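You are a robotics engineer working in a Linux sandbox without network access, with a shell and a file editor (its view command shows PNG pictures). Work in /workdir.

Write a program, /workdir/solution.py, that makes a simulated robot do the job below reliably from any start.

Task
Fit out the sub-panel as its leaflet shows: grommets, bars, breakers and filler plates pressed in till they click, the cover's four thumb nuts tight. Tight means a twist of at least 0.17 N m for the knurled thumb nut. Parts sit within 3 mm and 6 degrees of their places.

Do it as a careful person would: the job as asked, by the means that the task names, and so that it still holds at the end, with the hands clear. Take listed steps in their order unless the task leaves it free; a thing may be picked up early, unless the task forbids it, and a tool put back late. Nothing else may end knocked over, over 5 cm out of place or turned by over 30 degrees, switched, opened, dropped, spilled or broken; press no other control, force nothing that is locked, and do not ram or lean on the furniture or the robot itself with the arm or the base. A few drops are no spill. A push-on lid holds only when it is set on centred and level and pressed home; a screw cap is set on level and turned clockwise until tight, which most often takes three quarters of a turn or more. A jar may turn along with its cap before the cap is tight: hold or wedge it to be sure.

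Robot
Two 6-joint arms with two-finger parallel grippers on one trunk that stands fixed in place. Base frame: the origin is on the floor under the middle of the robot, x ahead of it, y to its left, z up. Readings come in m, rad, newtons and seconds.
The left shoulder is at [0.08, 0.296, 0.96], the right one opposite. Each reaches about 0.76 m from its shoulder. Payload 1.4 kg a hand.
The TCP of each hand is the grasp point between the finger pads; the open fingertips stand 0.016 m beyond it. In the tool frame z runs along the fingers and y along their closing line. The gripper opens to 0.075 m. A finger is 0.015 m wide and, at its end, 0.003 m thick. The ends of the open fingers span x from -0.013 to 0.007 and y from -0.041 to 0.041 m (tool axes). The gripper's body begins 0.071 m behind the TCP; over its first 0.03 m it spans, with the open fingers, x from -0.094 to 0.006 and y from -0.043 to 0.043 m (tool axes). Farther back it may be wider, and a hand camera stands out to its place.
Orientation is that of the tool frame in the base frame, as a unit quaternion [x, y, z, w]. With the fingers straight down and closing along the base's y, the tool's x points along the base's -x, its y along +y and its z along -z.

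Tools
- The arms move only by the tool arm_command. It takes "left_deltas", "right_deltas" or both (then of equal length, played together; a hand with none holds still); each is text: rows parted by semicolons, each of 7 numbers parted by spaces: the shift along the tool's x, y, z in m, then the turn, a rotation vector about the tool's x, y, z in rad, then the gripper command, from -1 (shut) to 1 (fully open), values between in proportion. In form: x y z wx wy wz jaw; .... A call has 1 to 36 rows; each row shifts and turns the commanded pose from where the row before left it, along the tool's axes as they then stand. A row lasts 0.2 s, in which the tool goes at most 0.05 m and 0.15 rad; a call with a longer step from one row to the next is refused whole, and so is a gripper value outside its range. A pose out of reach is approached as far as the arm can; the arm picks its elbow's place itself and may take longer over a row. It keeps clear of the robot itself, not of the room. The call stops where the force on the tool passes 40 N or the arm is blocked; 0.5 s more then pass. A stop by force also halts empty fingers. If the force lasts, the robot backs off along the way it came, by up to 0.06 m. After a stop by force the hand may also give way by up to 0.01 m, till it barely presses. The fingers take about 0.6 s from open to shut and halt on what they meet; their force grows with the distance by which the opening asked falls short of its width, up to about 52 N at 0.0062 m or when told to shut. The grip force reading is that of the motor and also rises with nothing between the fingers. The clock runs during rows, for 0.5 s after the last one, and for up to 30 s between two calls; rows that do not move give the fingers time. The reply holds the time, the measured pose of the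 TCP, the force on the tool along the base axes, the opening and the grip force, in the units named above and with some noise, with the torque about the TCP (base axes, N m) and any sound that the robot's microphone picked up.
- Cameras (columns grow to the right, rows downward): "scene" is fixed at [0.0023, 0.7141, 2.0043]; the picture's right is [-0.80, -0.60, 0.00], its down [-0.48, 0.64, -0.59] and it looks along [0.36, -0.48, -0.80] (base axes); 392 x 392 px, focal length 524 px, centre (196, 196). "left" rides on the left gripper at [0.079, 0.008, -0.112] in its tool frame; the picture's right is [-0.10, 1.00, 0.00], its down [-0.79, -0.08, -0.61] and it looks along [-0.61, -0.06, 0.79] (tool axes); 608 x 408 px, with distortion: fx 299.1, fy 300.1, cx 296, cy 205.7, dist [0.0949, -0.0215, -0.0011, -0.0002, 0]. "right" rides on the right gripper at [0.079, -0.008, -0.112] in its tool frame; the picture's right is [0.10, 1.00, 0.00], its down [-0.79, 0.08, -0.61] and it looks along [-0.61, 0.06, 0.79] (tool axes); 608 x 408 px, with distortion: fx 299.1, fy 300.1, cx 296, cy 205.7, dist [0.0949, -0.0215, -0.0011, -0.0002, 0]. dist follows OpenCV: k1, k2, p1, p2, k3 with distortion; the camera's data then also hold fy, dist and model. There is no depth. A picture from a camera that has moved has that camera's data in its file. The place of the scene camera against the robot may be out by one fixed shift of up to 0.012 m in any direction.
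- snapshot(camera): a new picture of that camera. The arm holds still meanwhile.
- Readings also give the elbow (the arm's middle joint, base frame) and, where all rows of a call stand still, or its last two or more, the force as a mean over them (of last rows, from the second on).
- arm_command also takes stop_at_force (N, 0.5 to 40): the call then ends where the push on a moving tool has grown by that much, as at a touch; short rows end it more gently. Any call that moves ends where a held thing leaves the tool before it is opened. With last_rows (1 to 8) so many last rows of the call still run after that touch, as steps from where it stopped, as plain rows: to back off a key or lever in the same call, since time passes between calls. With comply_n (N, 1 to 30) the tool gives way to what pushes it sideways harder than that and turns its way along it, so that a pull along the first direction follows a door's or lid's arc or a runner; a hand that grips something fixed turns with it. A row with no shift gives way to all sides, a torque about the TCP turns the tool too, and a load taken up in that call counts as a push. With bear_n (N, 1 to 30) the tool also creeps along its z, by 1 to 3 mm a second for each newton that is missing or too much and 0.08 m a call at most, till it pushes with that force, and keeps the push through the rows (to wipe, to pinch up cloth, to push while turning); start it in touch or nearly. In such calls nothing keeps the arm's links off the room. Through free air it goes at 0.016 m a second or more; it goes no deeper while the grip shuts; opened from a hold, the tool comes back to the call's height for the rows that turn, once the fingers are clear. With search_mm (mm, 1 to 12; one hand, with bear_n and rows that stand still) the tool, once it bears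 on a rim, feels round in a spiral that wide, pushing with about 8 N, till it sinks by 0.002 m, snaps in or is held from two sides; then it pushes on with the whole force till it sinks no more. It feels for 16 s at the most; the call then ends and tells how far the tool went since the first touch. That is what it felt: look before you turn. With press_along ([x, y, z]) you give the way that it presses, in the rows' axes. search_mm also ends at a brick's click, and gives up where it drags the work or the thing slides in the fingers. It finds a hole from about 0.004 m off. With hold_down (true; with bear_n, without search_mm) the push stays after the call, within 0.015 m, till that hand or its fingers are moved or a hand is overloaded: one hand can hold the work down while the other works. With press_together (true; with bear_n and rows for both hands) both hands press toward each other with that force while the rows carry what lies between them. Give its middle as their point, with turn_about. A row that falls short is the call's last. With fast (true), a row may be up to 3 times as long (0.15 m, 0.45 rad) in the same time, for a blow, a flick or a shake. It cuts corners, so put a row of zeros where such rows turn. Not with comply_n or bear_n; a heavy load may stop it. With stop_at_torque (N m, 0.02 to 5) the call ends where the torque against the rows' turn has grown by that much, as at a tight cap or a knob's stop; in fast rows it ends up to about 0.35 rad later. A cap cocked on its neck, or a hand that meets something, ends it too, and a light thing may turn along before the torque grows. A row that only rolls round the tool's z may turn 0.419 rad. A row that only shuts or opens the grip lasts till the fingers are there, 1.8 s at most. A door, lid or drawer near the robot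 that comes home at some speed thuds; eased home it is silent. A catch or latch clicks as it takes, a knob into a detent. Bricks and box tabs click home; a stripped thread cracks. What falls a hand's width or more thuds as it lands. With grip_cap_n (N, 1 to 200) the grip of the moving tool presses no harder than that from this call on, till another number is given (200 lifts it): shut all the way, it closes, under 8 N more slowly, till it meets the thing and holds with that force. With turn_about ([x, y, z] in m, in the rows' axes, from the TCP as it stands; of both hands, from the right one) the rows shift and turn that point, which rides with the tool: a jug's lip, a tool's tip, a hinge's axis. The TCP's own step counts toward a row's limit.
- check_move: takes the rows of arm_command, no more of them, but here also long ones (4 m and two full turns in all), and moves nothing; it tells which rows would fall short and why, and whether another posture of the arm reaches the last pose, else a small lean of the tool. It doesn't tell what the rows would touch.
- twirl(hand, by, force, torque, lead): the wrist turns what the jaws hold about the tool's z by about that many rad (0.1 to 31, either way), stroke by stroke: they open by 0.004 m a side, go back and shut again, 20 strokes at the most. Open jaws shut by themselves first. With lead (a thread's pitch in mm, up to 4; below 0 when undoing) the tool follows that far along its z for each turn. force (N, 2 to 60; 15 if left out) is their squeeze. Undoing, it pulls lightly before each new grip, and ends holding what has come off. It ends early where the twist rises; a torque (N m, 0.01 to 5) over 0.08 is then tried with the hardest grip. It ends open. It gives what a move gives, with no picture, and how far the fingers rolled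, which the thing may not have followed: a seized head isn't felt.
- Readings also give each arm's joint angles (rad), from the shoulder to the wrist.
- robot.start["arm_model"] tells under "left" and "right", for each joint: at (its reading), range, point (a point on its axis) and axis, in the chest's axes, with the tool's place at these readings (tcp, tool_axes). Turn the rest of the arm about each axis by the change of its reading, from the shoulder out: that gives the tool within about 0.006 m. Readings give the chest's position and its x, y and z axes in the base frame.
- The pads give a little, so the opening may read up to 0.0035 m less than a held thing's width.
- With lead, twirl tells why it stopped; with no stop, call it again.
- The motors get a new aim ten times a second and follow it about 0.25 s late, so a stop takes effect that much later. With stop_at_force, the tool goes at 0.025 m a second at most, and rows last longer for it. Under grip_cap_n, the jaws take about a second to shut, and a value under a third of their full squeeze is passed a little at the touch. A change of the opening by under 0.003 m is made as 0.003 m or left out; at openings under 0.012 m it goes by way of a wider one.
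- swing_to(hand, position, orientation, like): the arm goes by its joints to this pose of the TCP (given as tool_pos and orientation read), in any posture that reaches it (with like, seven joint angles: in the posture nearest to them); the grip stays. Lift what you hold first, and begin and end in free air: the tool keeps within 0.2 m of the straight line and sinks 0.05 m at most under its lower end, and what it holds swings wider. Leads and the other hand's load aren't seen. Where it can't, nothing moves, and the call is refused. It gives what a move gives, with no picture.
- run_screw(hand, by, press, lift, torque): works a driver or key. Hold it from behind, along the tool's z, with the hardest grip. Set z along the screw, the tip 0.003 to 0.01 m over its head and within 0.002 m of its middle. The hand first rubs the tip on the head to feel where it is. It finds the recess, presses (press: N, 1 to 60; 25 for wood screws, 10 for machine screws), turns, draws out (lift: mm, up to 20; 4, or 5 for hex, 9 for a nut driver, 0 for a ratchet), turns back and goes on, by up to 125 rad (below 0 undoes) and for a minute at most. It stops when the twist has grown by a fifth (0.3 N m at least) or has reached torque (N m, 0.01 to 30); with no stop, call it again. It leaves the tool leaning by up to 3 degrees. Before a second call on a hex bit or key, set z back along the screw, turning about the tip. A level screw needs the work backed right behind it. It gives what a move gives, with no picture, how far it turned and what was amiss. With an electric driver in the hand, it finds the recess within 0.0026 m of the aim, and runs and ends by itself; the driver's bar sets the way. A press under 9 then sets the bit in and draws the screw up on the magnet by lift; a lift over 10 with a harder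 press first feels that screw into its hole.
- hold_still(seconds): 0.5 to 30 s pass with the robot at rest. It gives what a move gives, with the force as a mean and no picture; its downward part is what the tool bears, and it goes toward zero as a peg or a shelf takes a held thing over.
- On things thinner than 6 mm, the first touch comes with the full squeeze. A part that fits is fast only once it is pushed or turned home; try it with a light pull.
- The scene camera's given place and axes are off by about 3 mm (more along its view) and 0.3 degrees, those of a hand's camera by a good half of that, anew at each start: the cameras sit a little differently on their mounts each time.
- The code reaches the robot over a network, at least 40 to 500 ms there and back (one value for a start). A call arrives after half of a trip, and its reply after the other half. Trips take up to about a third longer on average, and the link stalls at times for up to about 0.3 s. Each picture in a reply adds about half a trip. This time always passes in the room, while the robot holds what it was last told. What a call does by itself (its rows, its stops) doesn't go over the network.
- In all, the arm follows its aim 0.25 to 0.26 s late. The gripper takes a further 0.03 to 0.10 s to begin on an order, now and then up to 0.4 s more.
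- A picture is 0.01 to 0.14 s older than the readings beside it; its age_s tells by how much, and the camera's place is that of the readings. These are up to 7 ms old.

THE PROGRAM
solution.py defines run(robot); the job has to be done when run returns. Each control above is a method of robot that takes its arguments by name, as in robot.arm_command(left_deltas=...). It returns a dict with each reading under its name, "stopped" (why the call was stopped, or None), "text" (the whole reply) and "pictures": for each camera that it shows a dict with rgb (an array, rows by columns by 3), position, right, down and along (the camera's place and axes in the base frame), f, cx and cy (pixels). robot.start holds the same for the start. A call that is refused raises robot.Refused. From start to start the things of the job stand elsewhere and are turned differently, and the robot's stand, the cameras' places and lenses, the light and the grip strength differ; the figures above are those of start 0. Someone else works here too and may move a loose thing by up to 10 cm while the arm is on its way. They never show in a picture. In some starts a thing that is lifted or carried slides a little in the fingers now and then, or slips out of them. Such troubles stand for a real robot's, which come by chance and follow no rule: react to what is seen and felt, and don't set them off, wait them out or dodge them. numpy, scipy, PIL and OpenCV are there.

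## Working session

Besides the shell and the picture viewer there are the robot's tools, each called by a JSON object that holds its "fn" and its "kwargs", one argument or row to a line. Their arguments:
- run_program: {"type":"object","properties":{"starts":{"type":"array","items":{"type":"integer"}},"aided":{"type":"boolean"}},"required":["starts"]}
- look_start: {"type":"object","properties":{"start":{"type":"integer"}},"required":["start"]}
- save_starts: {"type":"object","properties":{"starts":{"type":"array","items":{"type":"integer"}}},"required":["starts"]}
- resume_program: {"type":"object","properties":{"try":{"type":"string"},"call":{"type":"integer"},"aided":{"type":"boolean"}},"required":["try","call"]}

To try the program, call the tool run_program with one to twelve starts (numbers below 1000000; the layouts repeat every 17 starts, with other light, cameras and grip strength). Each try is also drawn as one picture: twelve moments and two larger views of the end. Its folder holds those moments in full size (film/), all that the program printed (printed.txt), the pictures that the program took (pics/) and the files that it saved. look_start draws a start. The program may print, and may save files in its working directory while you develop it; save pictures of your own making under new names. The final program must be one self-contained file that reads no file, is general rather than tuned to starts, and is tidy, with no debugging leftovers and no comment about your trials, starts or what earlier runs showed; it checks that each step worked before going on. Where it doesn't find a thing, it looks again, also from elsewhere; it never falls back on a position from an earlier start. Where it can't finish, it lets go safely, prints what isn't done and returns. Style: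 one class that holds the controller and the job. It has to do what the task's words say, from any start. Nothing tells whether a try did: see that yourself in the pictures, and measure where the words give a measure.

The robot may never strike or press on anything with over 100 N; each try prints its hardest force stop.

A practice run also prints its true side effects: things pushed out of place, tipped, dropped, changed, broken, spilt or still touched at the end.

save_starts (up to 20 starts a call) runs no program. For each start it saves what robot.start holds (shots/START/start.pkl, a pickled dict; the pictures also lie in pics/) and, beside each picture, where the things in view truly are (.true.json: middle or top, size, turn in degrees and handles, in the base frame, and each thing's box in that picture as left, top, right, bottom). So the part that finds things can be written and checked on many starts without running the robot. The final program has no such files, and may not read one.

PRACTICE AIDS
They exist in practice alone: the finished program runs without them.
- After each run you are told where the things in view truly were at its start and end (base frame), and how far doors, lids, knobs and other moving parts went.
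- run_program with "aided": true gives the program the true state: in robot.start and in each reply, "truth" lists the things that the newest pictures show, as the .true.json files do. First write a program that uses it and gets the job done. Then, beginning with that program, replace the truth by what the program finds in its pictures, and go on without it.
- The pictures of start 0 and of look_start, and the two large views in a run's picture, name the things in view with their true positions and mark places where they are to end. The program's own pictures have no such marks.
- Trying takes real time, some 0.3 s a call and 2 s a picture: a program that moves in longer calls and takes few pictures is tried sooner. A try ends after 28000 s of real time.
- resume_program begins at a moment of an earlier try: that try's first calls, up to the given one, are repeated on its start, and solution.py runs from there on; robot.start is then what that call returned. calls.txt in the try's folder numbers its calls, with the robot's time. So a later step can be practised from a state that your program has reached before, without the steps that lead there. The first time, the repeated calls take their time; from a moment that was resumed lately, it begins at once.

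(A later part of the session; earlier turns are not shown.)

```bash
cd /workdir; cat src/e_job.py src/f_motion.py
```

```text
# ---------------------------------------------------------------- the controller and the job

# An arm's reading errors: its base (shift, turn), its joints' zeros, its camera's mount (shift, turn).
ERROR_MEAN = np.r_[0, 0, 0, 0, -0.016, 0, 0, 0.01, 0.015, -0.017, np.zeros(8)]
ERROR_SPREAD = np.r_[[0.002] * 3, 0.006, 0.008, 0.003, 0.015, 0.012, 0.015, 0.05, 0.04, 0.04, [0.002] * 3, [0.004] * 3]
BACKLASH = 0.0022
SPRINGS = np.array([80, 80, 80, 10, 10, 10])
STICTION = np.array([3.3, 13.5, 4.5, 5, 5.5, 4]) / 1000
FLEX = 0.075
TIGHT = 0.26
SWAY = 3.5
FULL_OPENING = 0.075
SURVEY = [(0, 0.16, 1.0, 0), (0, 0.3, 1.02, 10), (5, 0.36, 1.04, 25), (-20, 0.34, 1.04, 25), (-22, 0.2, 1.0, 3)]
NUDGES = 0.0013 * np.array([(0, 0), (1, 0), (-1, 0), (0, 1), (0, -1), (2, 1), (-2, -1), (-2, 1), (2, -1)])
ATTITUDES = Rotation.random(700, random_state=0).as_rotvec()


class Setback(Exception):
    """A step did not go as planned."""


class NoWay(Setback):
    """No part is known that could be brought to its seat."""


class NoRoom(Setback):
    """No clear way leads to a posture; the arm has not moved."""


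class Job:
    def __init__(self, robot):
        self.robot, self.reading = robot, robot.start
        self.hands = [self.new_hand(name, side) for name, side in (('left', 1), ('right', -1))]
        self.panel, self.sightings, self.parts, self.bounds, self.area, self.meetings = None, [], [], [], None, None
        self.clicked, self.random, self.mishaps, self.lost = False, np.random.default_rng(0), 0, None
        self.doubts, self.failures = [], []

    # ------------------------------------------------------------ readings and calibration

    def new_hand(self, name, side):
        arm = arm_geometry(self.reading['arm_model'][name], np.array([0, 0, 0.96]))
        hand = NS(name=name, side=side, arm=arm, errors=ERROR_MEAN.copy(), play=0.0, q=None, jaw=1.0, held=None,
                  grip=None, astray=False, bias=np.zeros(6), strain=np.zeros(6), mount_fits=[])
        self.read(hand)
        hand.aim = hand.q.copy()
        hand.mount = inv(forward(arm, hand.q)) @ develop(self.reading['pictures'][name]).read
        return hand

    def read(self, hand):
        """The joints' readings are coarse: sharpen them with the reading of the tool's pose."""
        r, arm = {key[len(hand.name) + 1:]: v for key, v in self.reading.items() if key.startswith(hand.name)}, hand.arm
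        q = (np.array(r['joint angles'])[JOINTS] - arm.zero) * arm.sign
        back = inv(forward(arm, q))
        weight = 1 / np.repeat([1.2e-4, 1e-3], 3)
        J = twist(back @ forward(arm, q + 1e-4 * np.eye(6))).T * 1e4 * weight[:, None]
        miss = twist(back @ frame(r['tool_pos'], Rotation.from_quat(r['orientation']).as_rotvec())) * weight
        q += np.linalg.solve(J.T @ J + np.eye(6) / 4e-4 ** 2, J.T @ miss)
        if hand.q is not None:
            hand.play = np.clip(hand.play + hand.q[0] - q[0], -BACKLASH, BACKLASH)
        hand.q, hand.width, hand.force, hand.moment = q, r['width'], np.array(r['force']), np.array(r['moment'])

    @staticmethod
    def base_of(hand, errors):
        return hand.arm.shifts[0] @ untwist(errors[:6]) @ inv(hand.arm.shifts[0])

    def tool(self, hand, q=None, play=None, errors=None):
        """Where the tool truly is at these readings."""
        q, errors = hand.q - hand.strain if q is None else q, hand.errors if errors is None else errors
        play = np.multiply.outer(hand.play if play is None else play, np.eye(6)[0])
        return self.base_of(hand, errors) @ forward(hand.arm, q + errors[6:12] + sag(hand.arm, q) + play)

    def joints(self, hand, T):
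        """The readings at which the tool truly is at T."""
        q = inverse(hand.arm, inv(self.base_of(hand, hand.errors)) @ T)
        return q - hand.errors[6:12] - sag(hand.arm, q)

    def other(self, hand):
        return self.hands[hand is self.hands[0]]

    @staticmethod
    def limbs(hand, q=None):
        frames = link_frames(hand.arm, hand.q if q is None else q)
        return [(model, frames[joint]) for joint, model in LIMBS.items()]

    def arm_shapes(self, hand, q=None):
        return self.limbs(hand, q) + hand_shapes(hand.width, self.tool(hand, q))

    def camera_mount(self, hand, errors=None):
        return hand.mount @ untwist((hand.errors if errors is None else errors)[12:])

    def view_of(self, hand, picture):
        view = develop(picture)
        view.hand, view.play, view.width = hand, hand.play, hand.width
        view.q = inverse(hand.arm, view.read @ inv(hand.mount)) - hand.strain
        back = inv(self.locate(view).pose)
        robot = [(model, back @ T) for model, T in self.limbs(hand) + self.arm_shapes(self.other(hand)) + [(TRUNK, np.eye(4))]]
        robot += hand_shapes(hand.width, inv(self.camera_mount(hand)), PALM)
        hit = cast([(TABLE, back @ frame((0, 0, TABLE_Z)))] + robot, rays_at(view, coarse_pixels(view)))
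        blocked = (hit.thing > 0).reshape(-1, len(range(0, view.size[0], COARSE))).astype(np.uint8)
        view.whole = view.valid
        view.valid = view.whole & (cv2.dilate(cv2.resize(blocked, view.size), np.ones((9, 9))) == 0)
        return view

    def locate(self, view):
        view.pose = self.tool(view.hand, view.q, view.play) @ self.camera_mount(view.hand)
        return view

    def sight_panel(self, view, found):
        """Keep a fit of the panel for the calibration; a little is allowed for what the arm's model lacks."""
        loose = np.linalg.inv(found.info + stiffness(1, 1)) + np.linalg.inv(stiffness(4e-4, 0.0015))
        self.sightings.append(NS(hand=view.hand, q=view.q, play=view.play, back=inv(found.T),
                                 root=np.linalg.cholesky(np.linalg.inv(loose)).T))

    def calibrate(self):
        """Fit the panel's place and both arms' reading errors to all sightings of the panel."""
        stacks = [[np.array([getattr(s, key) for s in self.sightings if s.hand is hand])
                   for key in ('q', 'play', 'back', 'root')] for hand in self.hands]

        def place(x):
            return frame((x[0], x[1], TABLE_Z + PANEL_HEIGHT / 1000), (0, 0, x[2]))

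        def misses(x):
            errors = x[3:].reshape(2, -1)
            out = [((errors - ERROR_MEAN) / ERROR_SPREAD).ravel()]
            for hand, e, (q, play, back, root) in zip(self.hands, errors, stacks):
                out += [m.root @ twist(m.back @ inv(self.camera_mount(hand, e))) for m in hand.mount_fits]
                if len(q):
                    seen = inv(self.tool(hand, q, play, e) @ self.camera_mount(hand, e)) @ place(x)
                    out.append(np.einsum('nij,nj->ni', root, twist(back @ seen)).ravel())
            return np.concatenate(out)

        start = np.r_[twist(self.panel)[[0, 1, 5]], self.hands[0].errors, self.hands[1].errors]
        x = settle_fit(misses, start, len(start) - 3)
        self.panel = place(x)
        self.hands[0].errors, self.hands[1].errors = x[3:].reshape(2, -1)
        self.misses = misses(x)  #dbg

    def fit_mount(self, view):
        """The open fingers in a picture tell how the camera sits on the hand."""
        hand = view.hand
        pair = shape([solid('hand', put(T, s.pts) * 1000, step=2)
                      for model, T in hand_shapes(view.width)[:2] for s in model.solids[:2]])
        lower = NS(**{**vars(view), 'valid': view.whole & (np.arange(view.size[1]) < view.centre[1] + 90)[:, None]})
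        found = fit(lower, pair, inv(hand.mount), prior=stiffness(0.02, 0.004), reaches=(5, 3, 2))
        if found and found.score > 0.4:
            loose = np.linalg.inv(found.info + stiffness(0.02, 0.004)) + np.linalg.inv(stiffness(4e-4, 0.002))
            hand.mount_fits.append(NS(back=inv(found.T), root=np.linalg.cholesky(np.linalg.inv(loose)).T))

    # ------------------------------------------------------------ finding the panel

    def spot_panel(self, view):
        """Search one view for the panel, by its colours and then by its edges."""
        view.suits = rate_paints(view)
        explain(view, [(TABLE, frame((0, 0, TABLE_Z)))])
        trials = grid(np.arange(0.25, 0.76, 0.025), np.arange(-0.4, 0.41, 0.025), np.radians(np.arange(-150, -29, 12)))
        poses = flat_poses(trials, TABLE_Z + PANEL_HEIGHT / 1000)
        gain, area = np.hstack([gains(view, PANEL_DOTS, some) for some in np.array_split(poses, 50)])
        if area[gain.argmax()] < 15000:
            return None
        T = inv(view.pose) @ poses[gain.argmax()]
        for span, count, blur in (((0.045, 0.045, 0.21), (17, 17, 11), 2.5), ((0.008, 0.008, 0.04), (7, 7, 7), 1.5)):
            poses = T @ flat_poses(grid(*[np.linspace(-1, 1, n) for n in count]) * span, 0)
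            T = poses[edge_gains(view, outline(view, PANEL, T), poses, blur).argmax()]
        view.coarse, view.best = T, (gain.max(), area[gain.argmax()])  #dbg
        found = fit(view, PANEL, T, reaches=(10, 8, 6, 4, 3, 2, 1.5))
        return found if found and found.score > 0.45 and found.count > 400 else None

    # ------------------------------------------------------------ moving

    def hear(self, reply):
        self.reading = reply
        self.clicked |= 'snap' in reply.get('heard', '')
        for hand in self.hands:
            self.read(hand)
        odd = {k: v for k, v in self.reading.items() if not k.startswith(('left_', 'right_', 'chest', 'left joints', 'right joints', 'stops so')) and k not in ('time', 'text', 'pictures', 'truth') and v}  #dbg
        if odd: log('   reply:', odd.get('stopped', '')[:70], odd.get('heard', ''), [k for k in odd if not k.startswith(('stopped', 'heard'))] or '')  #dbg

    def command(self, hand, rows, **options):
        text = ';'.join(' '.join(f'{v:.6f}' for v in (*row, hand.jaw)) for row in rows)
        self.hear(self.robot.arm_command(**{hand.name + '_deltas': text}, **options))
        short = [text for key, text in self.reading.items() if 'out of reach' in key]
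        if self.reading['stopped'] or short:
            for each in self.hands if self.reading['stopped'] else [hand]:
                each.aim, each.astray, each.strain = each.q + each.bias, True, np.zeros(6)
            raise Setback(self.reading['stopped'] or short[0])

    def send(self, hand, aims, **options):
        """Command a list of postures, one a row unless that is too long a step."""
        aims = np.vstack([hand.aim, np.clip(aims, *(hand.arm.limits + (0.02, -0.02)).T)])
        while (rows := self.rows(hand, aims, 0.048, 0.146)).max() > 1:
            aims = np.vstack([aims[0], *(np.linspace(a, b, 2 + int(n))[1:] for a, b, n in zip(aims, aims[1:], rows))])
        for i in range(1, len(aims), 36):
            poses = forward(hand.arm, np.vstack([hand.aim, aims[i:i + 36]]))
            self.command(hand, twist(inv(poses[:-1]) @ poses[1:]), **options)
            hand.aim = aims[i:i + 36][-1]
            self.check_hold(hand)

    @staticmethod
    def rows(hand, postures, shift, turn):
        """How many rows of this size it takes from each posture to the next."""
        poses = forward(hand.arm, postures)
        moves = twist(inv(poses[:-1]) @ poses[1:])
        return np.maximum(norm(moves[:, :3]) / shift, norm(moves[:, 3:]) / turn)

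    def glide(self, hand, postures, step=0.04, **options):
        """Aim through these postures, easing in and out; after a long way, give the links time to catch up."""
        knots = np.vstack([hand.aim, postures])
        fine = np.vstack([np.linspace(a, b, 12, endpoint=False) for a, b in zip(knots, knots[1:])] + [knots[-1]])
        swing = np.abs(np.diff(fine[:, :3], axis=0)).max(1)
        rows = np.r_[0, np.cumsum(np.maximum(self.rows(hand, fine, step, min(0.13, 5 * step)), swing / 0.11) + 1e-9)]
        count = int(np.ceil(rows[-1])) + (2 if rows[-1] > 1 else 0)
        pace = np.minimum(np.minimum(np.arange(count), np.arange(count)[::-1]) + 0.7, 2.2)
        times = np.cumsum(np.r_[pace, np.zeros(min(5, int(swing.sum() / 0.1)))]) / pace.sum() * rows[-1]
        self.send(hand, np.array([np.interp(times, rows, column) for column in fine.T]).T, **options)

    def set_jaw(self, hand, width, **options):
        hand.jaw = float(np.clip(2 * width / FULL_OPENING - 1, -1, 1))
        self.send(hand, [hand.aim], **options)

    def snapshot(self, hand):
        return self.view_of(hand, self.robot.snapshot(camera=hand.name)['pictures'][hand.name])

    def rates(self, hand, q, point=(0, 0, 0)):
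        """Shift of a point of the tool, and its turn, per turn of each joint (base axes)."""
        F = link_frames(hand.arm, q)
        axes = np.array([F[j][:3, AXES[j]] for j in range(6)])
        return np.c_[np.cross(axes, put(F[6], point) - np.array([T[:3, 3] for T in F[:6]])), axes].T

    def friction(self, hand, q):
        """How far each joint's aim has to lead before it moves."""
        return STICTION * (1, 2 * norm(forward(hand.arm, q)[:2, 3] - hand.arm.links[0, :2]), 1, 1, 1, 1)

    def move(self, hand, postures, step=0.04, free=True, **options):
        """Bring the readings along these postures, allowing for the joints' friction; in free air, learn their sag."""
        knots = np.vstack([hand.q - hand.strain, postures])
        way, friction = np.tanh(np.diff(knots, axis=0) / 0.0015), self.friction(hand, knots[-1])
        hand.strain = np.zeros(6)
        self.glide(hand, knots + hand.bias + friction * np.vstack([way[:1], way]), step, **options)
        if free:
            lag = hand.aim - hand.q
            hand.bias += 0.5 * (lag - friction * way[-1] - hand.bias) * (np.abs(knots[-1] - knots[-2]) > 0.0015)
            hand.bias = hand.bias.clip(lag - friction - 0.004, lag + friction + 0.004).clip(-0.035, 0.035)

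    def slide(self, hand, T, step=0.012, free=True):
        """Take the tool to T in a straight line."""
        here = self.tool(hand)
        way = twist(inv(here) @ T)
        shares = np.linspace(0, 1, 2 + int(norm(way[:3]) / 0.02 + norm(way[3:]) / 0.1))[1:, None]
        self.move(hand, self.joints(hand, here @ untwist(shares * way)), step, free)

    def miss(self, hand, T, point=PAD):
        return put(self.tool(hand), point) - put(T, point)

    def correct(self, hand, T, point, spare=0.002, free=True):
        """One step toward T that leaves small errors of height and turn alone, since chasing them only adds jitter."""
        here, miss = self.tool(hand), self.miss(hand, T, point)
        turn, pivot = twist(T @ inv(here))[3:], put(here, point)
        shift = miss.clip(-spare, spare) * UP - miss
        self.slide(hand, frame(pivot + shift, turn - turn.clip(-0.008, 0.008)) @ frame(-pivot) @ here, 0.006, free)

    def settle(self, hand, T, within=0.001, point=PAD, tries=8, spare=0.002):
        """Correct till a point of the tool is where it should be; gives how far it stays off."""
        trace = []  #dbg
        for _ in range(tries):
            miss = self.miss(hand, T, point)
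            trace.append(f'{norm(miss[:2]) * 1000:.1f}/{miss[Z] * 1000:.0f}')  #dbg
            if norm(miss[:2]) < within and abs(miss[Z]) < spare:
                break
            self.correct(hand, T, point, spare / 2)
        log('   settle', *trace, (self.miss(hand, T, point) * 1000).round(1))  #dbg
        return norm(self.miss(hand, T, point))

    def press(self, hand, T, forces, point):
        """Push with these forces, one a row, at a point of the tool that is kept over its place at T."""
        q = self.joints(hand, lifted(T, self.miss(hand, T, point)[Z]))
        push = forces @ self.rates(hand, q, point)[:3] / SPRINGS
        self.send(hand, q + hand.bias + (1 + FLEX) * push + self.friction(hand, q) * np.tanh(push / 0.004))
        hand.strain = FLEX * push[-1]

    def way_out(self, hand, T):
        """Poses on the roomiest straight way from T: where the hand first comes clear of things, and a little farther."""
        angles, lengths = np.radians(np.arange(-80, 81, 16)), np.arange(0.005, 0.1, 0.005)
        ways = np.vstack([UP, np.c_[np.sin(angles), 0 * angles, -np.cos(angles)] @ T[:3, :3].T])
        tools = frame(ways[:, None] * lengths[:, None]) @ T
        postures = self.joints(hand, tools.reshape(-1, 4, 4))
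        room = self.room_along(hand, postures).clip(max=0.009)
        room = np.minimum(room, (slack(hand.arm, postures) - 0.03) / 3).reshape(len(ways), -1)
        ends = (room >= room.max(1, keepdims=True) - 0.001).argmax(1)
        merit = [np.r_[r[:end + 1], np.full(8, r[end])][:8].mean() + r[:end + 1].min() / 2 - 0.02 * lengths[end] for r, end in zip(room, ends)]
        k = np.argmax(merit + (0.03 if hand.held else 0.0008) * ways[:, Z] - 0.0008 * ways @ T[:3, Z])
        farther = ends[k] + np.cumprod(room[k, ends[k] + 1:ends[k] + 4] > room[k, ends[k]] - 0.002).sum()
        return tools[k, ends[k]], tools[k, farther]

    def raised(self, hand, T, height):
        """The posture at a height over T, or as high as the arm can go there."""
        postures = self.joints(hand, lifted(T, np.linspace(height, 0, 9)))
        return postures[np.minimum(slack(hand.arm, postures), 0.03).argmax()]

    def withdraw(self, hand):
        if hand.astray:
            self.regain(hand)
        self.slide(hand, self.way_out(hand, self.tool(hand))[1])

    def reach(self, hand, T):
        """Bring the open fingers round a part; False if they do not get there."""
        near, far = self.way_out(hand, T)
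        if norm(self.miss(hand, far)) > 0.03:
            self.travel(hand, self.joints(hand, far))
        for _ in range(2):
            self.slide(hand, near)
            if self.settle(hand, near, 0.0015) < 0.004:
                self.slide(hand, T)
                return self.settle(hand, T, 0.0013, tries=4) < 0.005
            self.regain(hand, 0.003)
        return False

    def regain(self, hand, rise=0.0):
        """After a halt the commanded pose is not known exactly: command one outright."""
        T = lifted(forward(hand.arm, hand.q + hand.bias), rise)
        if slack(hand.arm, inverse(hand.arm, T)) < 0.02:
            T = forward(hand.arm, hand.q + 0.1 * (self.home(hand) - hand.q))
        try:
            self.hear(self.robot.swing_to(hand=hand.name, position=T[:3, 3].tolist(), like=self.reading[hand.name + '_joint angles'],
                                          orientation=Rotation.from_matrix(T[:3, :3]).as_quat().tolist()))
        except self.robot.Refused as refusal:
            log('   regain refused', refusal)  #dbg
            return
        hand.astray = bool(self.reading['stopped'])
        hand.aim = hand.q + hand.bias if hand.astray else inverse(hand.arm, T)
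        log('   regain', ((hand.aim - hand.q) * 1000).round(), self.reading['stopped'])  #dbg

    @staticmethod
    def limb_room(hand, postures, things):
        frames = link_frames(hand.arm, postures)
        return gaps(things, np.concatenate([put(frames[j], pts) for j, pts in LIMB_POINTS.items()], -2), 0.07).min(-1) - 0.038

    def room_along(self, hand, postures):
        """The room that the arm and what it holds have at each posture."""
        tools, things = self.tool(hand, postures), self.obstacles(hand.held) + self.arm_shapes(self.other(hand))
        room = hand_room(things, tools, max(hand.width, (hand.jaw + 1) / 2 * FULL_OPENING))
        if hand.held:
            room = np.minimum(room, gaps(things, put(tools @ inv(hand.grip.tool), hand.held.kind.skin)).min(-1))
        bulk = gaps([(BULK, self.tool(self.other(hand)))], put(tools, BULK_POINTS), 0.1).min(-1) - 0.06
        return np.min([room, np.maximum(bulk, bulk / 10 + 0.004), self.limb_room(hand, postures, things)], 0)

    def ways(self, hand, goal):
        """Lists of postures that end at a goal, the simplest first."""
        rise, home = np.array([0, -0.12, 0, 0.12, 0, 0]), self.home(hand)
        for via in ([], [np.r_[goal[0], home[1:]]], [home]):
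            for a, b in ((0, 0), (1, 1), (2, 1), (1, 2), (2, 2), (3, 3), (4, 4)):
                yield [hand.q + a * rise, *via, goal + b * rise, goal]
        for spread in np.linspace(0.1, 0.5, 40):
            shares = self.random.uniform(0, 0.6, (2, 6))
            yield [*(hand.q, goal) + shares * (home - (hand.q, goal)) + self.random.normal(0, spread / 2, (2, 6)), goal]

    def travel(self, hand, goal):
        """Go to a posture by the simplest way that is clear."""
        if hand.astray:
            self.regain(hand)
        if self.room_along(hand, hand.q[None])[0] < 0.005:
            self.withdraw(hand)
        ends, best = np.minimum(self.room_along(hand, np.array([hand.q, goal])), 0.016), NS(margin=-1)
        for count, way in enumerate(self.ways(hand, goal)):
            knots = np.vstack([hand.q, np.clip(way, *(hand.arm.limits + (0.03, -0.03)).T)])
            path = np.vstack([np.linspace(a, b, 1 + int(np.abs(b - a).max() / 0.03), endpoint=False) for a, b in zip(knots, knots[1:])])
            need = np.min([0.13 * np.abs(path - q).max(1) + 0.8 * end - 0.001 for q, end in zip((hand.q, goal), ends)], 0).clip(max=0.013)
            room = np.minimum(self.room_along(hand, path), (slack(hand.arm, path) + 0.1) / 5)
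            if (room - need).min() > best.margin:
                best = NS(margin=(room - need).min(), way=knots[1:][norm(np.diff(knots, axis=0)) > 0], touch=(room - need.clip(max=0.002)).min())
            if best.margin > -0.0001 * max(0, count - 20):
                break
        log(f'   travel {hand.name} way {count} room {best.margin * 1000:.0f} ends', (ends * 1000).round())  #dbg
        if best.touch < -0.001 or ends[1] < -0.002:
            raise NoRoom('there is no clear way')
        if len(best.way):
            self.move(hand, best.way)

    def home(self, hand):
        return self.joints(hand, aimed((0.2, 0.38 * hand.side, 1.0), 0.5 * hand.side, 0))

    def rest(self, hand):
        if np.abs(hand.q - self.home(hand)).max() > 0.1:
            self.travel(hand, self.home(hand))
```

```bash
cd /workdir; cat src/g_find.py src/h_plan.py
```

```text
    # ------------------------------------------------------------ finding the parts

    def scene(self, without=None):
        return [(TABLE, frame((0, 0, TABLE_Z))), (PANEL, self.panel)] + [
            (part.kind.model, part.pose) for part in self.parts if part is not without]

    def around(self, view, pose, without=None):
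        """What may hide or border a thing at this pose, in the camera's frame."""
        back, toward = inv(view.pose), pose[:3, 3] - view.pose[:3, 3]
        things = self.scene(without)
        offsets = np.array([put(T, model.corners.mean(0)) for model, T in things]) - view.pose[:3, 3]
        reach = np.array([norm(model.high - model.low) / 2 + 0.09 for model, _ in things])
        near = norm(np.cross(offsets, toward / norm(toward))) < reach
        return [(model, back @ T) for (model, T), keep in zip(things, near) if keep]

    @staticmethod
    def total_gain(views, dots, poses):
        total = np.zeros(len(poses))
        for view in views:
            P = put(inv(view.pose), poses[:, :3, 3])
            seen = np.flatnonzero((np.abs(pixels(view, P) - view.size / 2) < view.size / 2 + 40).all(1) & (norm(P) < 0.65))
            for some in np.array_split(seen, len(seen) * len(dots) // 100000 + 1):
                gain, area = gains(view, dots, poses[some])
                total[some] += gain - area
        return total

    def seeds(self, views):
        """Places on the table where the pictures show something that is not yet accounted for."""
        spots = put(self.panel, np.c_[grid(np.arange(-0.6, 0.6, 0.007), np.arange(-0.28, 0.23, 0.007), [-0.008])])
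        total, count = np.zeros(len(spots)), np.full(len(spots), 1e-3)
        for view in views:
            P = put(inv(view.pose), spots)
            u, v = (pixels(view, P) / COARSE + 0.5).clip(0, np.array(view.depth.shape[::-1]) - 1).astype(int).T
            weight = (P[:, Z] < view.depth[v, u] + 0.003) * (P[:, Z] > 0) * (norm(P) < 0.65) / norm(P) ** 4
            total, count = total + weight * -view.known[v, u], count + weight
        return spots[total / count > 1.0, :2]

    def refine(self, views, offer):
        """Climb from a rough pose on the table to the best gain near it."""
        kind, place = offer.kind, twist(offer.pose @ inv(offer.rest.pose))[[0, 1, 5]]
        steps = grid((0, -0.5, 0.5), (0, -0.5, 0.5), np.array([0, -1, 1]) / kind.radius if kind.turns else [0])
        for span in (1, 1, 0.5, 0.5, 0.25):
            places = place + span * kind.step * steps
            gain = self.total_gain(views, offer.rest.dots, flat_poses(places, TABLE_Z) @ offer.rest.pose)
            place = places[gain.argmax()]
        offer.pose, offer.merit = flat_poses(place, TABLE_Z) @ offer.rest.pose, gain.max()

    def fit_lying(self, view, part, closely=False):
        """Fit a part that lies on something level to one view's edges."""
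        prior, up = stiffness(0.005, 0.08 if part.kind.turns else 0.002, frame(part.kind.middle)), part.pose[Z, :3]
        prior += stiffness((1, 1, 0.002 if closely else 0.001), (0.005, 0.005, 9), frame(part.kind.middle) @ inv(part.pose * (1, 1, 1, 0) + np.diag((0, 0, 0, 1))))
        problem = view, part.kind.model, inv(view.pose) @ part.pose, self.around(view, part.pose, part), prior
        return seek(*problem) if closely else fit(*problem, (6, 3, 1.5))

    def recheck(self, view, part):
        """Set a lying part's pose as a close view shows it; gives how well they agree, or None if too little of it shows."""
        found = self.fit_lying(view, part)
        if found and found.score < 0.6:
            found = self.fit_lying(view, part, closely=True)
        if not found or found.count < len(part.kind.model.marks) / 14:
            return None
        middle, shift = put(part.pose, part.kind.middle), view.pose @ found.T @ inv(part.pose)
        log(f'   recheck {part.kind.name} {found.score:.2f} {found.count}/{len(part.kind.model.marks)}', ((put(shift, middle) - middle) * 1000).round(1), (twist(shift)[3:] * 1000).round())  #dbg
        if found.score > 0.35:
            part.pose = frame(put(shift, middle)) @ about(Z, twist(shift)[5]) @ frame(-middle) @ part.pose
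        return found.score

    def identify(self, view, part):
        """Tell by its colours whether a part is another of the same form or lies end for end; True if it was mistaken."""
        options = [(kind, part.pose @ about(Z, turn)) for kind in KINDS.values() for turn in (0, np.pi)[:1 + (kind.turns == 1)]
                   if np.allclose(kind.model.corners, part.kind.model.corners)]
        if len(options) == 1:
            return False
        view.suits, merits = rate_paints(view), []
        for kind, pose in options:
            explain(view, self.scene(part)[2:] + [(kind.model, pose)])
            merits.append(view.known[view.depth > 0].sum())
        known = next(i for i, (kind, _) in enumerate(options) if kind is part.kind)
        merits = np.array(merits) - merits[known]
        log('   identify', part.kind.name, merits.round())  #dbg
        if merits.max() > 40:
            part.kind, part.pose = options[merits.argmax()]
        return merits.max() > 40

    def loose(self):
        return [part for part in self.parts if not part.fitted and not any(part is hand.held for hand in self.hands)]

    def forget(self, part):
        log('FORGET', part.kind.name, put(part.pose, part.kind.middle).round(3))  #dbg
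        self.parts = [other for other in self.parts if other is not part]

    def review(self, view, target):
        """Check a part and its neighbours against a new view, unless two searches have borne them out; True if they lie as was thought."""
        same = True
        for part in self.loose():
            if gaps([(part.kind.model, part.pose)], put(target.pose, target.kind.few[:, :3]), 0.07).min() < 0.06:
                score, middle = self.recheck(view, part), put(part.pose, part.kind.middle)
                doubtful = score is not None and score < 0.3 or part is target and not score
                if doubtful and sum(norm(middle - spot) < 0.005 for spot in self.doubts) < 2:
                    self.doubts.append(middle)
                    self.forget(part)
                    same = False
        return same

    def sharpen(self, views, part):
        """Set a lying part's pose from the edges in the nearest views; gives how well they agree with it."""
        kind, middle, seen = part.kind, put(part.pose, part.kind.middle), []
        for view in sorted(views, key=lambda view: norm(view.pose[:3, 3] - middle)):
            if len(seen) < 4 and np.abs(pixels(view, put(inv(view.pose), middle)) / view.size - 0.5).max() < 0.5 + kind.radius:
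                marks = outline(view, kind.model, inv(view.pose) @ part.pose, self.around(view, part.pose, part))
                seen += [(view, marks)] * (len(marks.idx) > len(kind.model.marks) / 14)
        if not seen:
            return 0
        for span, count, blur in ((0.004 + min(kind.radius, 0.05) / 5, 9, 2), (0.002, 3, 1.2)):
            steps = np.linspace(-span, span, count)
            moves = frame(middle) @ flat_poses(grid(steps, steps, steps[::2] / kind.radius * 0.8 if kind.turns else [0]), 0) @ frame(-middle)
            gain = sum(edge_gains(view, marks, inv(view.pose) @ moves @ part.pose, blur) for view, marks in seen)
            part.pose = moves[gain.argmax()] @ part.pose
        part.edge = gain.max() / len(seen)  #dbg
        middle, found = put(part.pose, kind.middle), [(0, 0, 0, 0, 1e-9)]
        for view, _ in seen:
            f = self.fit_lying(view, part)
            if f:
                shift = view.pose @ f.T @ inv(part.pose)
                found.append([*(put(shift, middle) - middle)[:2], twist(shift)[5], f.score, f.count / f.T[Z, 3] ** 2])
        found = np.array(found)
        part.scores = found[1:, 3]  #dbg
        x, y, yaw = np.average(found[:, :3], 0, found[:, 4] * found[:, 3] ** 4 + 1e-9)
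        part.pose = frame(middle + (x, y, 0)) @ about(Z, yaw) @ frame(-middle) @ part.pose
        return np.average(found[:, 3], 0, found[:, 4] * found[:, 3] + 1e-9)

    def find_parts(self, views):
        """Add the parts that are not yet known. The best offer is checked ever more closely till it is taken or dropped."""
        for view in views:
            view.suits = rate_paints(self.locate(view))
            explain(view, self.scene())
        for family in FAMILIES:
            seeds = self.seeds(views)
            offers = [offer for kind in family if self.missing(kind) and len(seeds) for offer in self.offers(views, kind, seeds)]
            patience = 120 * sum(self.missing(kind) for kind in family)
            while offers and patience:
                patience -= 1
                best = offers.pop(np.argmax([offer.merit for offer in offers]))
                if best.stage == 0:
                    self.refine(views, best)
                elif best.stage == 1:
                    best.score = self.sharpen(views, best)
                    best.merit = self.total_gain(views, best.rest.dots, best.pose[None])[0] * min(1, best.score / 0.62) ** 2
                else:
                    log('found', best.kind.name, put(best.pose, best.kind.middle).round(3), f'{best.score:.2f} {best.merit:.0f}')  #dbg
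                    self.parts.append(best)
                    for view in views:
                        explain(view, [(best.kind.model, best.pose)], afresh=False)
                    offers = [offer for offer in offers if self.missing(offer.kind) and not overlap(offer, best)]
                    continue
                best.stage += 1
                twin = any(o.kind is best.kind and o.stage >= best.stage and norm(twist(inv(o.pose) @ best.pose) * (1, 1, 1, 0.03, 0.03, 0.03)) < 0.003 for o in offers)
                if best.merit > 0 and best.score > 0.35 and not twin and not any(overlap(best, part) for part in self.parts):
                    offers.append(best)

    def missing(self, kind):
        return max(0, kind.count - sum(part.kind is kind for part in self.parts))

    def offers(self, views, kind, seeds):
        """Rough poses of a kind of part that suit the pictures better than those next to them."""
        yaws = np.arange(0, 2 * np.pi / kind.turns, min(0.35, 2 * kind.step / kind.radius)) if kind.turns else np.zeros(1)
        seeds = np.unique(np.round(seeds / kind.step), axis=0) * kind.step
        places = np.c_[np.repeat(seeds, len(yaws), 0), np.tile(yaws, len(seeds))]
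        found = []
        for rest in kind.rests:
            poses = flat_poses(places, TABLE_Z) @ rest.pose
            gain = np.zeros(len(poses))
            likely = self.total_gain(views, rest.key, poses) > 0 if len(rest.key) else gain == 0
            gain[likely] = self.total_gain(views, rest.few, poses[likely])
            while gain.max() > 0:
                i = gain.argmax()
                found.append(NS(kind=kind, rest=rest, pose=poses[i], merit=gain[i], stage=0, score=1, fitted=False))
                same_way = np.cos((places[:, 2] - places[i, 2]) * kind.turns) > 0.7
                gain[(norm(places[:, :2] - places[i, :2]) < 2.5 * kind.step) & same_way] = 0
        return found

    # ------------------------------------------------------------ planning how to hold a part

    def obstacles(self, without=None):
        return self.scene(without) + self.bounds + [(TRUNK, np.eye(4))]

    def ease(self, hand, poses, grips, things, spare=0.01, doubt=0.0015, rise=0.04):
        """From 0 to 1 for each pose of a part and each grip: how well the hand gets there from above."""
        down = -poses[:, Z, :3] @ grips.tool[:, :3, Z].T
        score, (i, k) = np.zeros(down.shape), np.nonzero(down > 0.35)
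        tools = poses[i] @ grips.tool[k]
        postures = self.joints(hand, tools)
        reach = np.minimum(slack(hand.arm, postures), slack(hand.arm, self.joints(hand, lifted(tools, rise))))
        i, k, tools, postures, reach = (a[reach > 0] for a in (i, k, tools, postures, reach))
        room = np.minimum(hand_room(things, lifted(tools, 0.003), np.minimum(grips.width[k] + spare, FULL_OPENING)),
                          self.limb_room(hand, postures, things))
        least = -0.0005 if hand.held and len(grips.tool) == 1 else doubt
        roomy = np.interp(room - least, (0, 0.001 + 2 * doubt, 0.008), (0, 0.85, 1))
        score[i, k] = np.sqrt((reach / 0.35).clip(0, 1)) * (0.6 + 0.4 * down[i, k]) * roomy
        return score

    def inside(self, spots):
        """How far spots lie within the part of the table on which things stood."""
        return -(spots[..., :2] @ self.area[:, :2].T + self.area[:, 2]).max(-1)

    def stages(self, part, rest):
        """Free places on the table where a part can be laid thus to be taken anew, each with its yaws."""
        things, kind = self.scene(part)[1:], part.kind
        spots = grid(np.arange(0.2, 0.75, 0.02), np.arange(-0.55, 0.55, 0.02), [TABLE_Z + 0.005])
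        free = np.minimum(gaps(things, spots, 0.15), 3 * self.inside(spots) + 0.02)
        free -= 0.012 + (kind.model.high - kind.model.low)[:2].min() / 2
        free, places = free.clip(0, 0.04) / (0.2 + norm(spots[:, :2] - (0.35, 0))), []
        while len(places) < 12 and free.any():
            spot = spots[free.argmax()]
            free[norm(spots - spot) < (0.04 if kind.name == 'cover' else 0.07)] = 0
            poses = flat_poses(grid([spot[X]], [spot[Y]], np.radians(np.arange(0, 360, 15))), TABLE_Z) @ rest.pose
            skins = put(poses, kind.skin)
            poses = poses[(self.inside(skins).min(1) > -0.005 - 0.5 * kind.radius) & (gaps(things, skins).min(1) > 0.012)
                          & (gaps(self.bounds, skins, 0.05).min(1) > 0.04)]
            places += [poses] * (len(poses) > 0)
        return places

    def lay_out(self):
        """Note how much of the table is in use, and poses for handing over: best beside the panel, so that nothing can fall into it."""
        self.area = ConvexHull(np.vstack([put(T, model.corners)[:, :2] for model, T in self.scene()[1:]])).equations
        back = max(put(inv(self.panel) @ T, model.corners)[:, Y].max() for model, T in self.scene()[1:])
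        self.bounds = [(BACKDROP, self.panel @ frame((0, max(0, back - 0.19), 0)))]
        spots = grid(np.arange(0.28, 0.5, 0.02), np.arange(-0.2, 0.3, 0.02), [TABLE_Z])
        safety = np.minimum(gaps([(PANEL, self.panel)], spots, 0.07), self.inside(spots) + 0.02).clip(0, 0.07) / 0.07
        chosen = np.unique([np.argmax(safety - weight * norm(spots[:, :2] - (0.38, 0))) for weight in (2, 20)])
        self.meetings = NS(poses=frame(spots[chosen, None] + 0.2 * UP, ATTITUDES).reshape(-1, 4, 4),
                           worth=np.repeat(0.4 + 0.6 * safety[chosen], len(ATTITUDES)))

    def offering(self, hand, part, grips):
        """From 0 to 1 for each grip: how well a hand can hold a part thus at each of the poses for handing over."""
        score = np.zeros((len(grips.tool), len(self.meetings.poses)), np.float32)
        for row, tool in zip(score, grips.tool):
            tools = self.meetings.poses @ (frame(-part.kind.middle) @ tool)
            able = (put(tools, WRIST.corners).min(1)[:, [X, Z]] > (0.15, TABLE_Z + 0.1)).all(1) & (tools[:, Y, Z] * hand.side < 0.1)
            postures = inverse(hand.arm, tools[able]) - hand.errors[6:12]
            ease = np.sqrt((slack(hand.arm, postures) / 0.35 - 0.15).clip(0, 1))
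            ease[ease > 0] *= (self.limb_room(hand, postures[ease > 0], [(TRUNK, np.eye(4))]) / 0.015).clip(0, 1)
            row[able] = ease
        return score

    @staticmethod
    def apart(first, second, wanted):
        """From 0 to 1 for each pair of grips: how much room two hands on one part leave each other."""
        room = np.zeros((len(first.tool), len(second.tool)))
        for i, (tool, width) in enumerate(zip(first.tool, first.width)):
            k = np.flatnonzero(wanted[i] & (second.tool[:, :3, Z] @ tool[:3, Z] < 0.3))
            things = hand_shapes(width, tool)[:2] + hand_shapes(width + 0.012, tool)
            room[i, k] = hand_room(things, second.tool[k], np.minimum(second.width[k] + 0.012, FULL_OPENING))
        spread = norm(put(first.tool, BULK_POINTS[0])[:, None] - put(second.tool, BULK_POINTS[0]))
        return ((room - 0.002) / 0.006).clip(0, 1) * ((spread - 0.1) / 0.07).clip(0.1, 1)

    def prospects(self, hand, part, grips, task, depth, memo):
        """For each grip: how well the part gets from there to its seat with so many changes of grip, and the next step."""
        if task is None:
            return np.ones(len(grips.tool)), [None] * len(grips.tool)
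        things, full = self.obstacles(part), grips_of(part.kind.name)
        seats = self.panel @ task.seat @ spins(part.kind)
        score = np.zeros((len(seats), len(grips.tool)))
        score[:, grips.seats] = self.ease(hand, seats, subset(grips, grips.seats), things, 0.006, 0.0008, 0.04 + 0.04 * part.kind.name.endswith('breaker'))
        for failure in self.failures:
            score *= 1 - 0.75 * np.exp(-(norm(twist(inv(failure) @ seats[:, None] @ grips.tool)[..., 3:]) / 0.3) ** 2)
        value, steps = score.max(0), [NS(how='seat', pose=seats[i]) for i in score.argmax(0)]
        if not depth:
            return value, steps
        onward = {}
        for each in self.hands:
            if (each.name, depth) not in memo:
                memo[each.name, depth] = self.prospects(each, part, full, task, depth - 1, memo)[0] * full.worth
            useful = np.argsort(-memo[each.name, depth])[:min(80, np.count_nonzero(memo[each.name, depth]))]
            onward[each.name] = subset(full, useful), memo[each.name, depth][useful]

        def offer(scores, step):
            for k in np.flatnonzero(scores > value):
                value[k], steps[k] = scores[k], step(k)

        takes, worth = onward[self.other(hand).name]
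        if part.kind.name != 'cover' and len(worth):
            takes.tool = about(Z, 0 if part.kind.turns else QUARTER) @ takes.tool
            mine, its = self.offering(hand, part, grips) * self.meetings.worth, self.offering(self.other(hand), part, takes)
            pairs = np.array([(its[:, row > 0] * row[row > 0]).max(1, initial=0) for row in mine]) * worth
            pairs *= (0.6 if part.kind.radius > 0.035 else 0.2) * self.apart(grips, takes, pairs > np.maximum(value[:, None] / 0.6, 0.01))
            offer(pairs.max(1), lambda k: NS(how='hand over', grip=subset(takes, pairs[k].argmax()), pose=self.meetings.poses[
                (mine[k] * its[pairs[k].argmax()]).argmax()] @ frame(-part.kind.middle)))
        rests = part.kind.rests[:(value.max() < 0.4) * (1 if depth < 2 else 9)]
        for i, rest in enumerate(rests):
            memo[i] = memo[i] if i in memo else self.stages(part, rest)
        for poses in (poses for i in range(len(rests)) for poses in memo[i]):
            after = np.max([(self.ease(each, poses, onward[each.name][0], things) * onward[each.name][1]).max(1, initial=0)
                            for each in self.hands], 0)
            if after.any():
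                best = np.argsort(-after)[:np.count_nonzero(after)]
                poses, after = (poses[best], after[best, None]) if part.kind.turns else (poses, after.max())
                score = 0.5 * self.ease(hand, poses, grips, things) * after
                offer(score.max(0), lambda k: NS(how='stand', pose=poses[score[:, k].argmax()]))
        return value, steps

    def best_pick(self, part, task, depth, every):
        """The hand and grip to take a part with, and how well the whole way to its seat promises to go."""
        grips, poses, best, memo = grips_of(part.kind.name, every), part.pose @ spins(part.kind), NS(value=0), {}
        for hand in self.hands:
            score = self.ease(hand, poses, grips, self.obstacles(part)) * grips.worth
            able = np.argsort(-score.max(0))[:np.count_nonzero(score.any(0))]
            able = able[np.unique(grips.way[able], return_index=True)[1]]
            if len(able):
                value, steps = self.prospects(hand, part, subset(grips, able), task, depth, memo)
                value *= score.max(0)[able] * self.random.uniform(0.7 ** self.mishaps, 1, len(able))
                k = value.argmax()
                if value[k] > best.value:
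                    best = NS(value=value[k], hand=hand, part=part, grip=subset(grips, able[k]), step=steps[k],
                              ease=score.max(0)[able[k]] / grips.worth[able[k]],
                              pose=poses[score[:, able[k]].argmax()])
        return best
```

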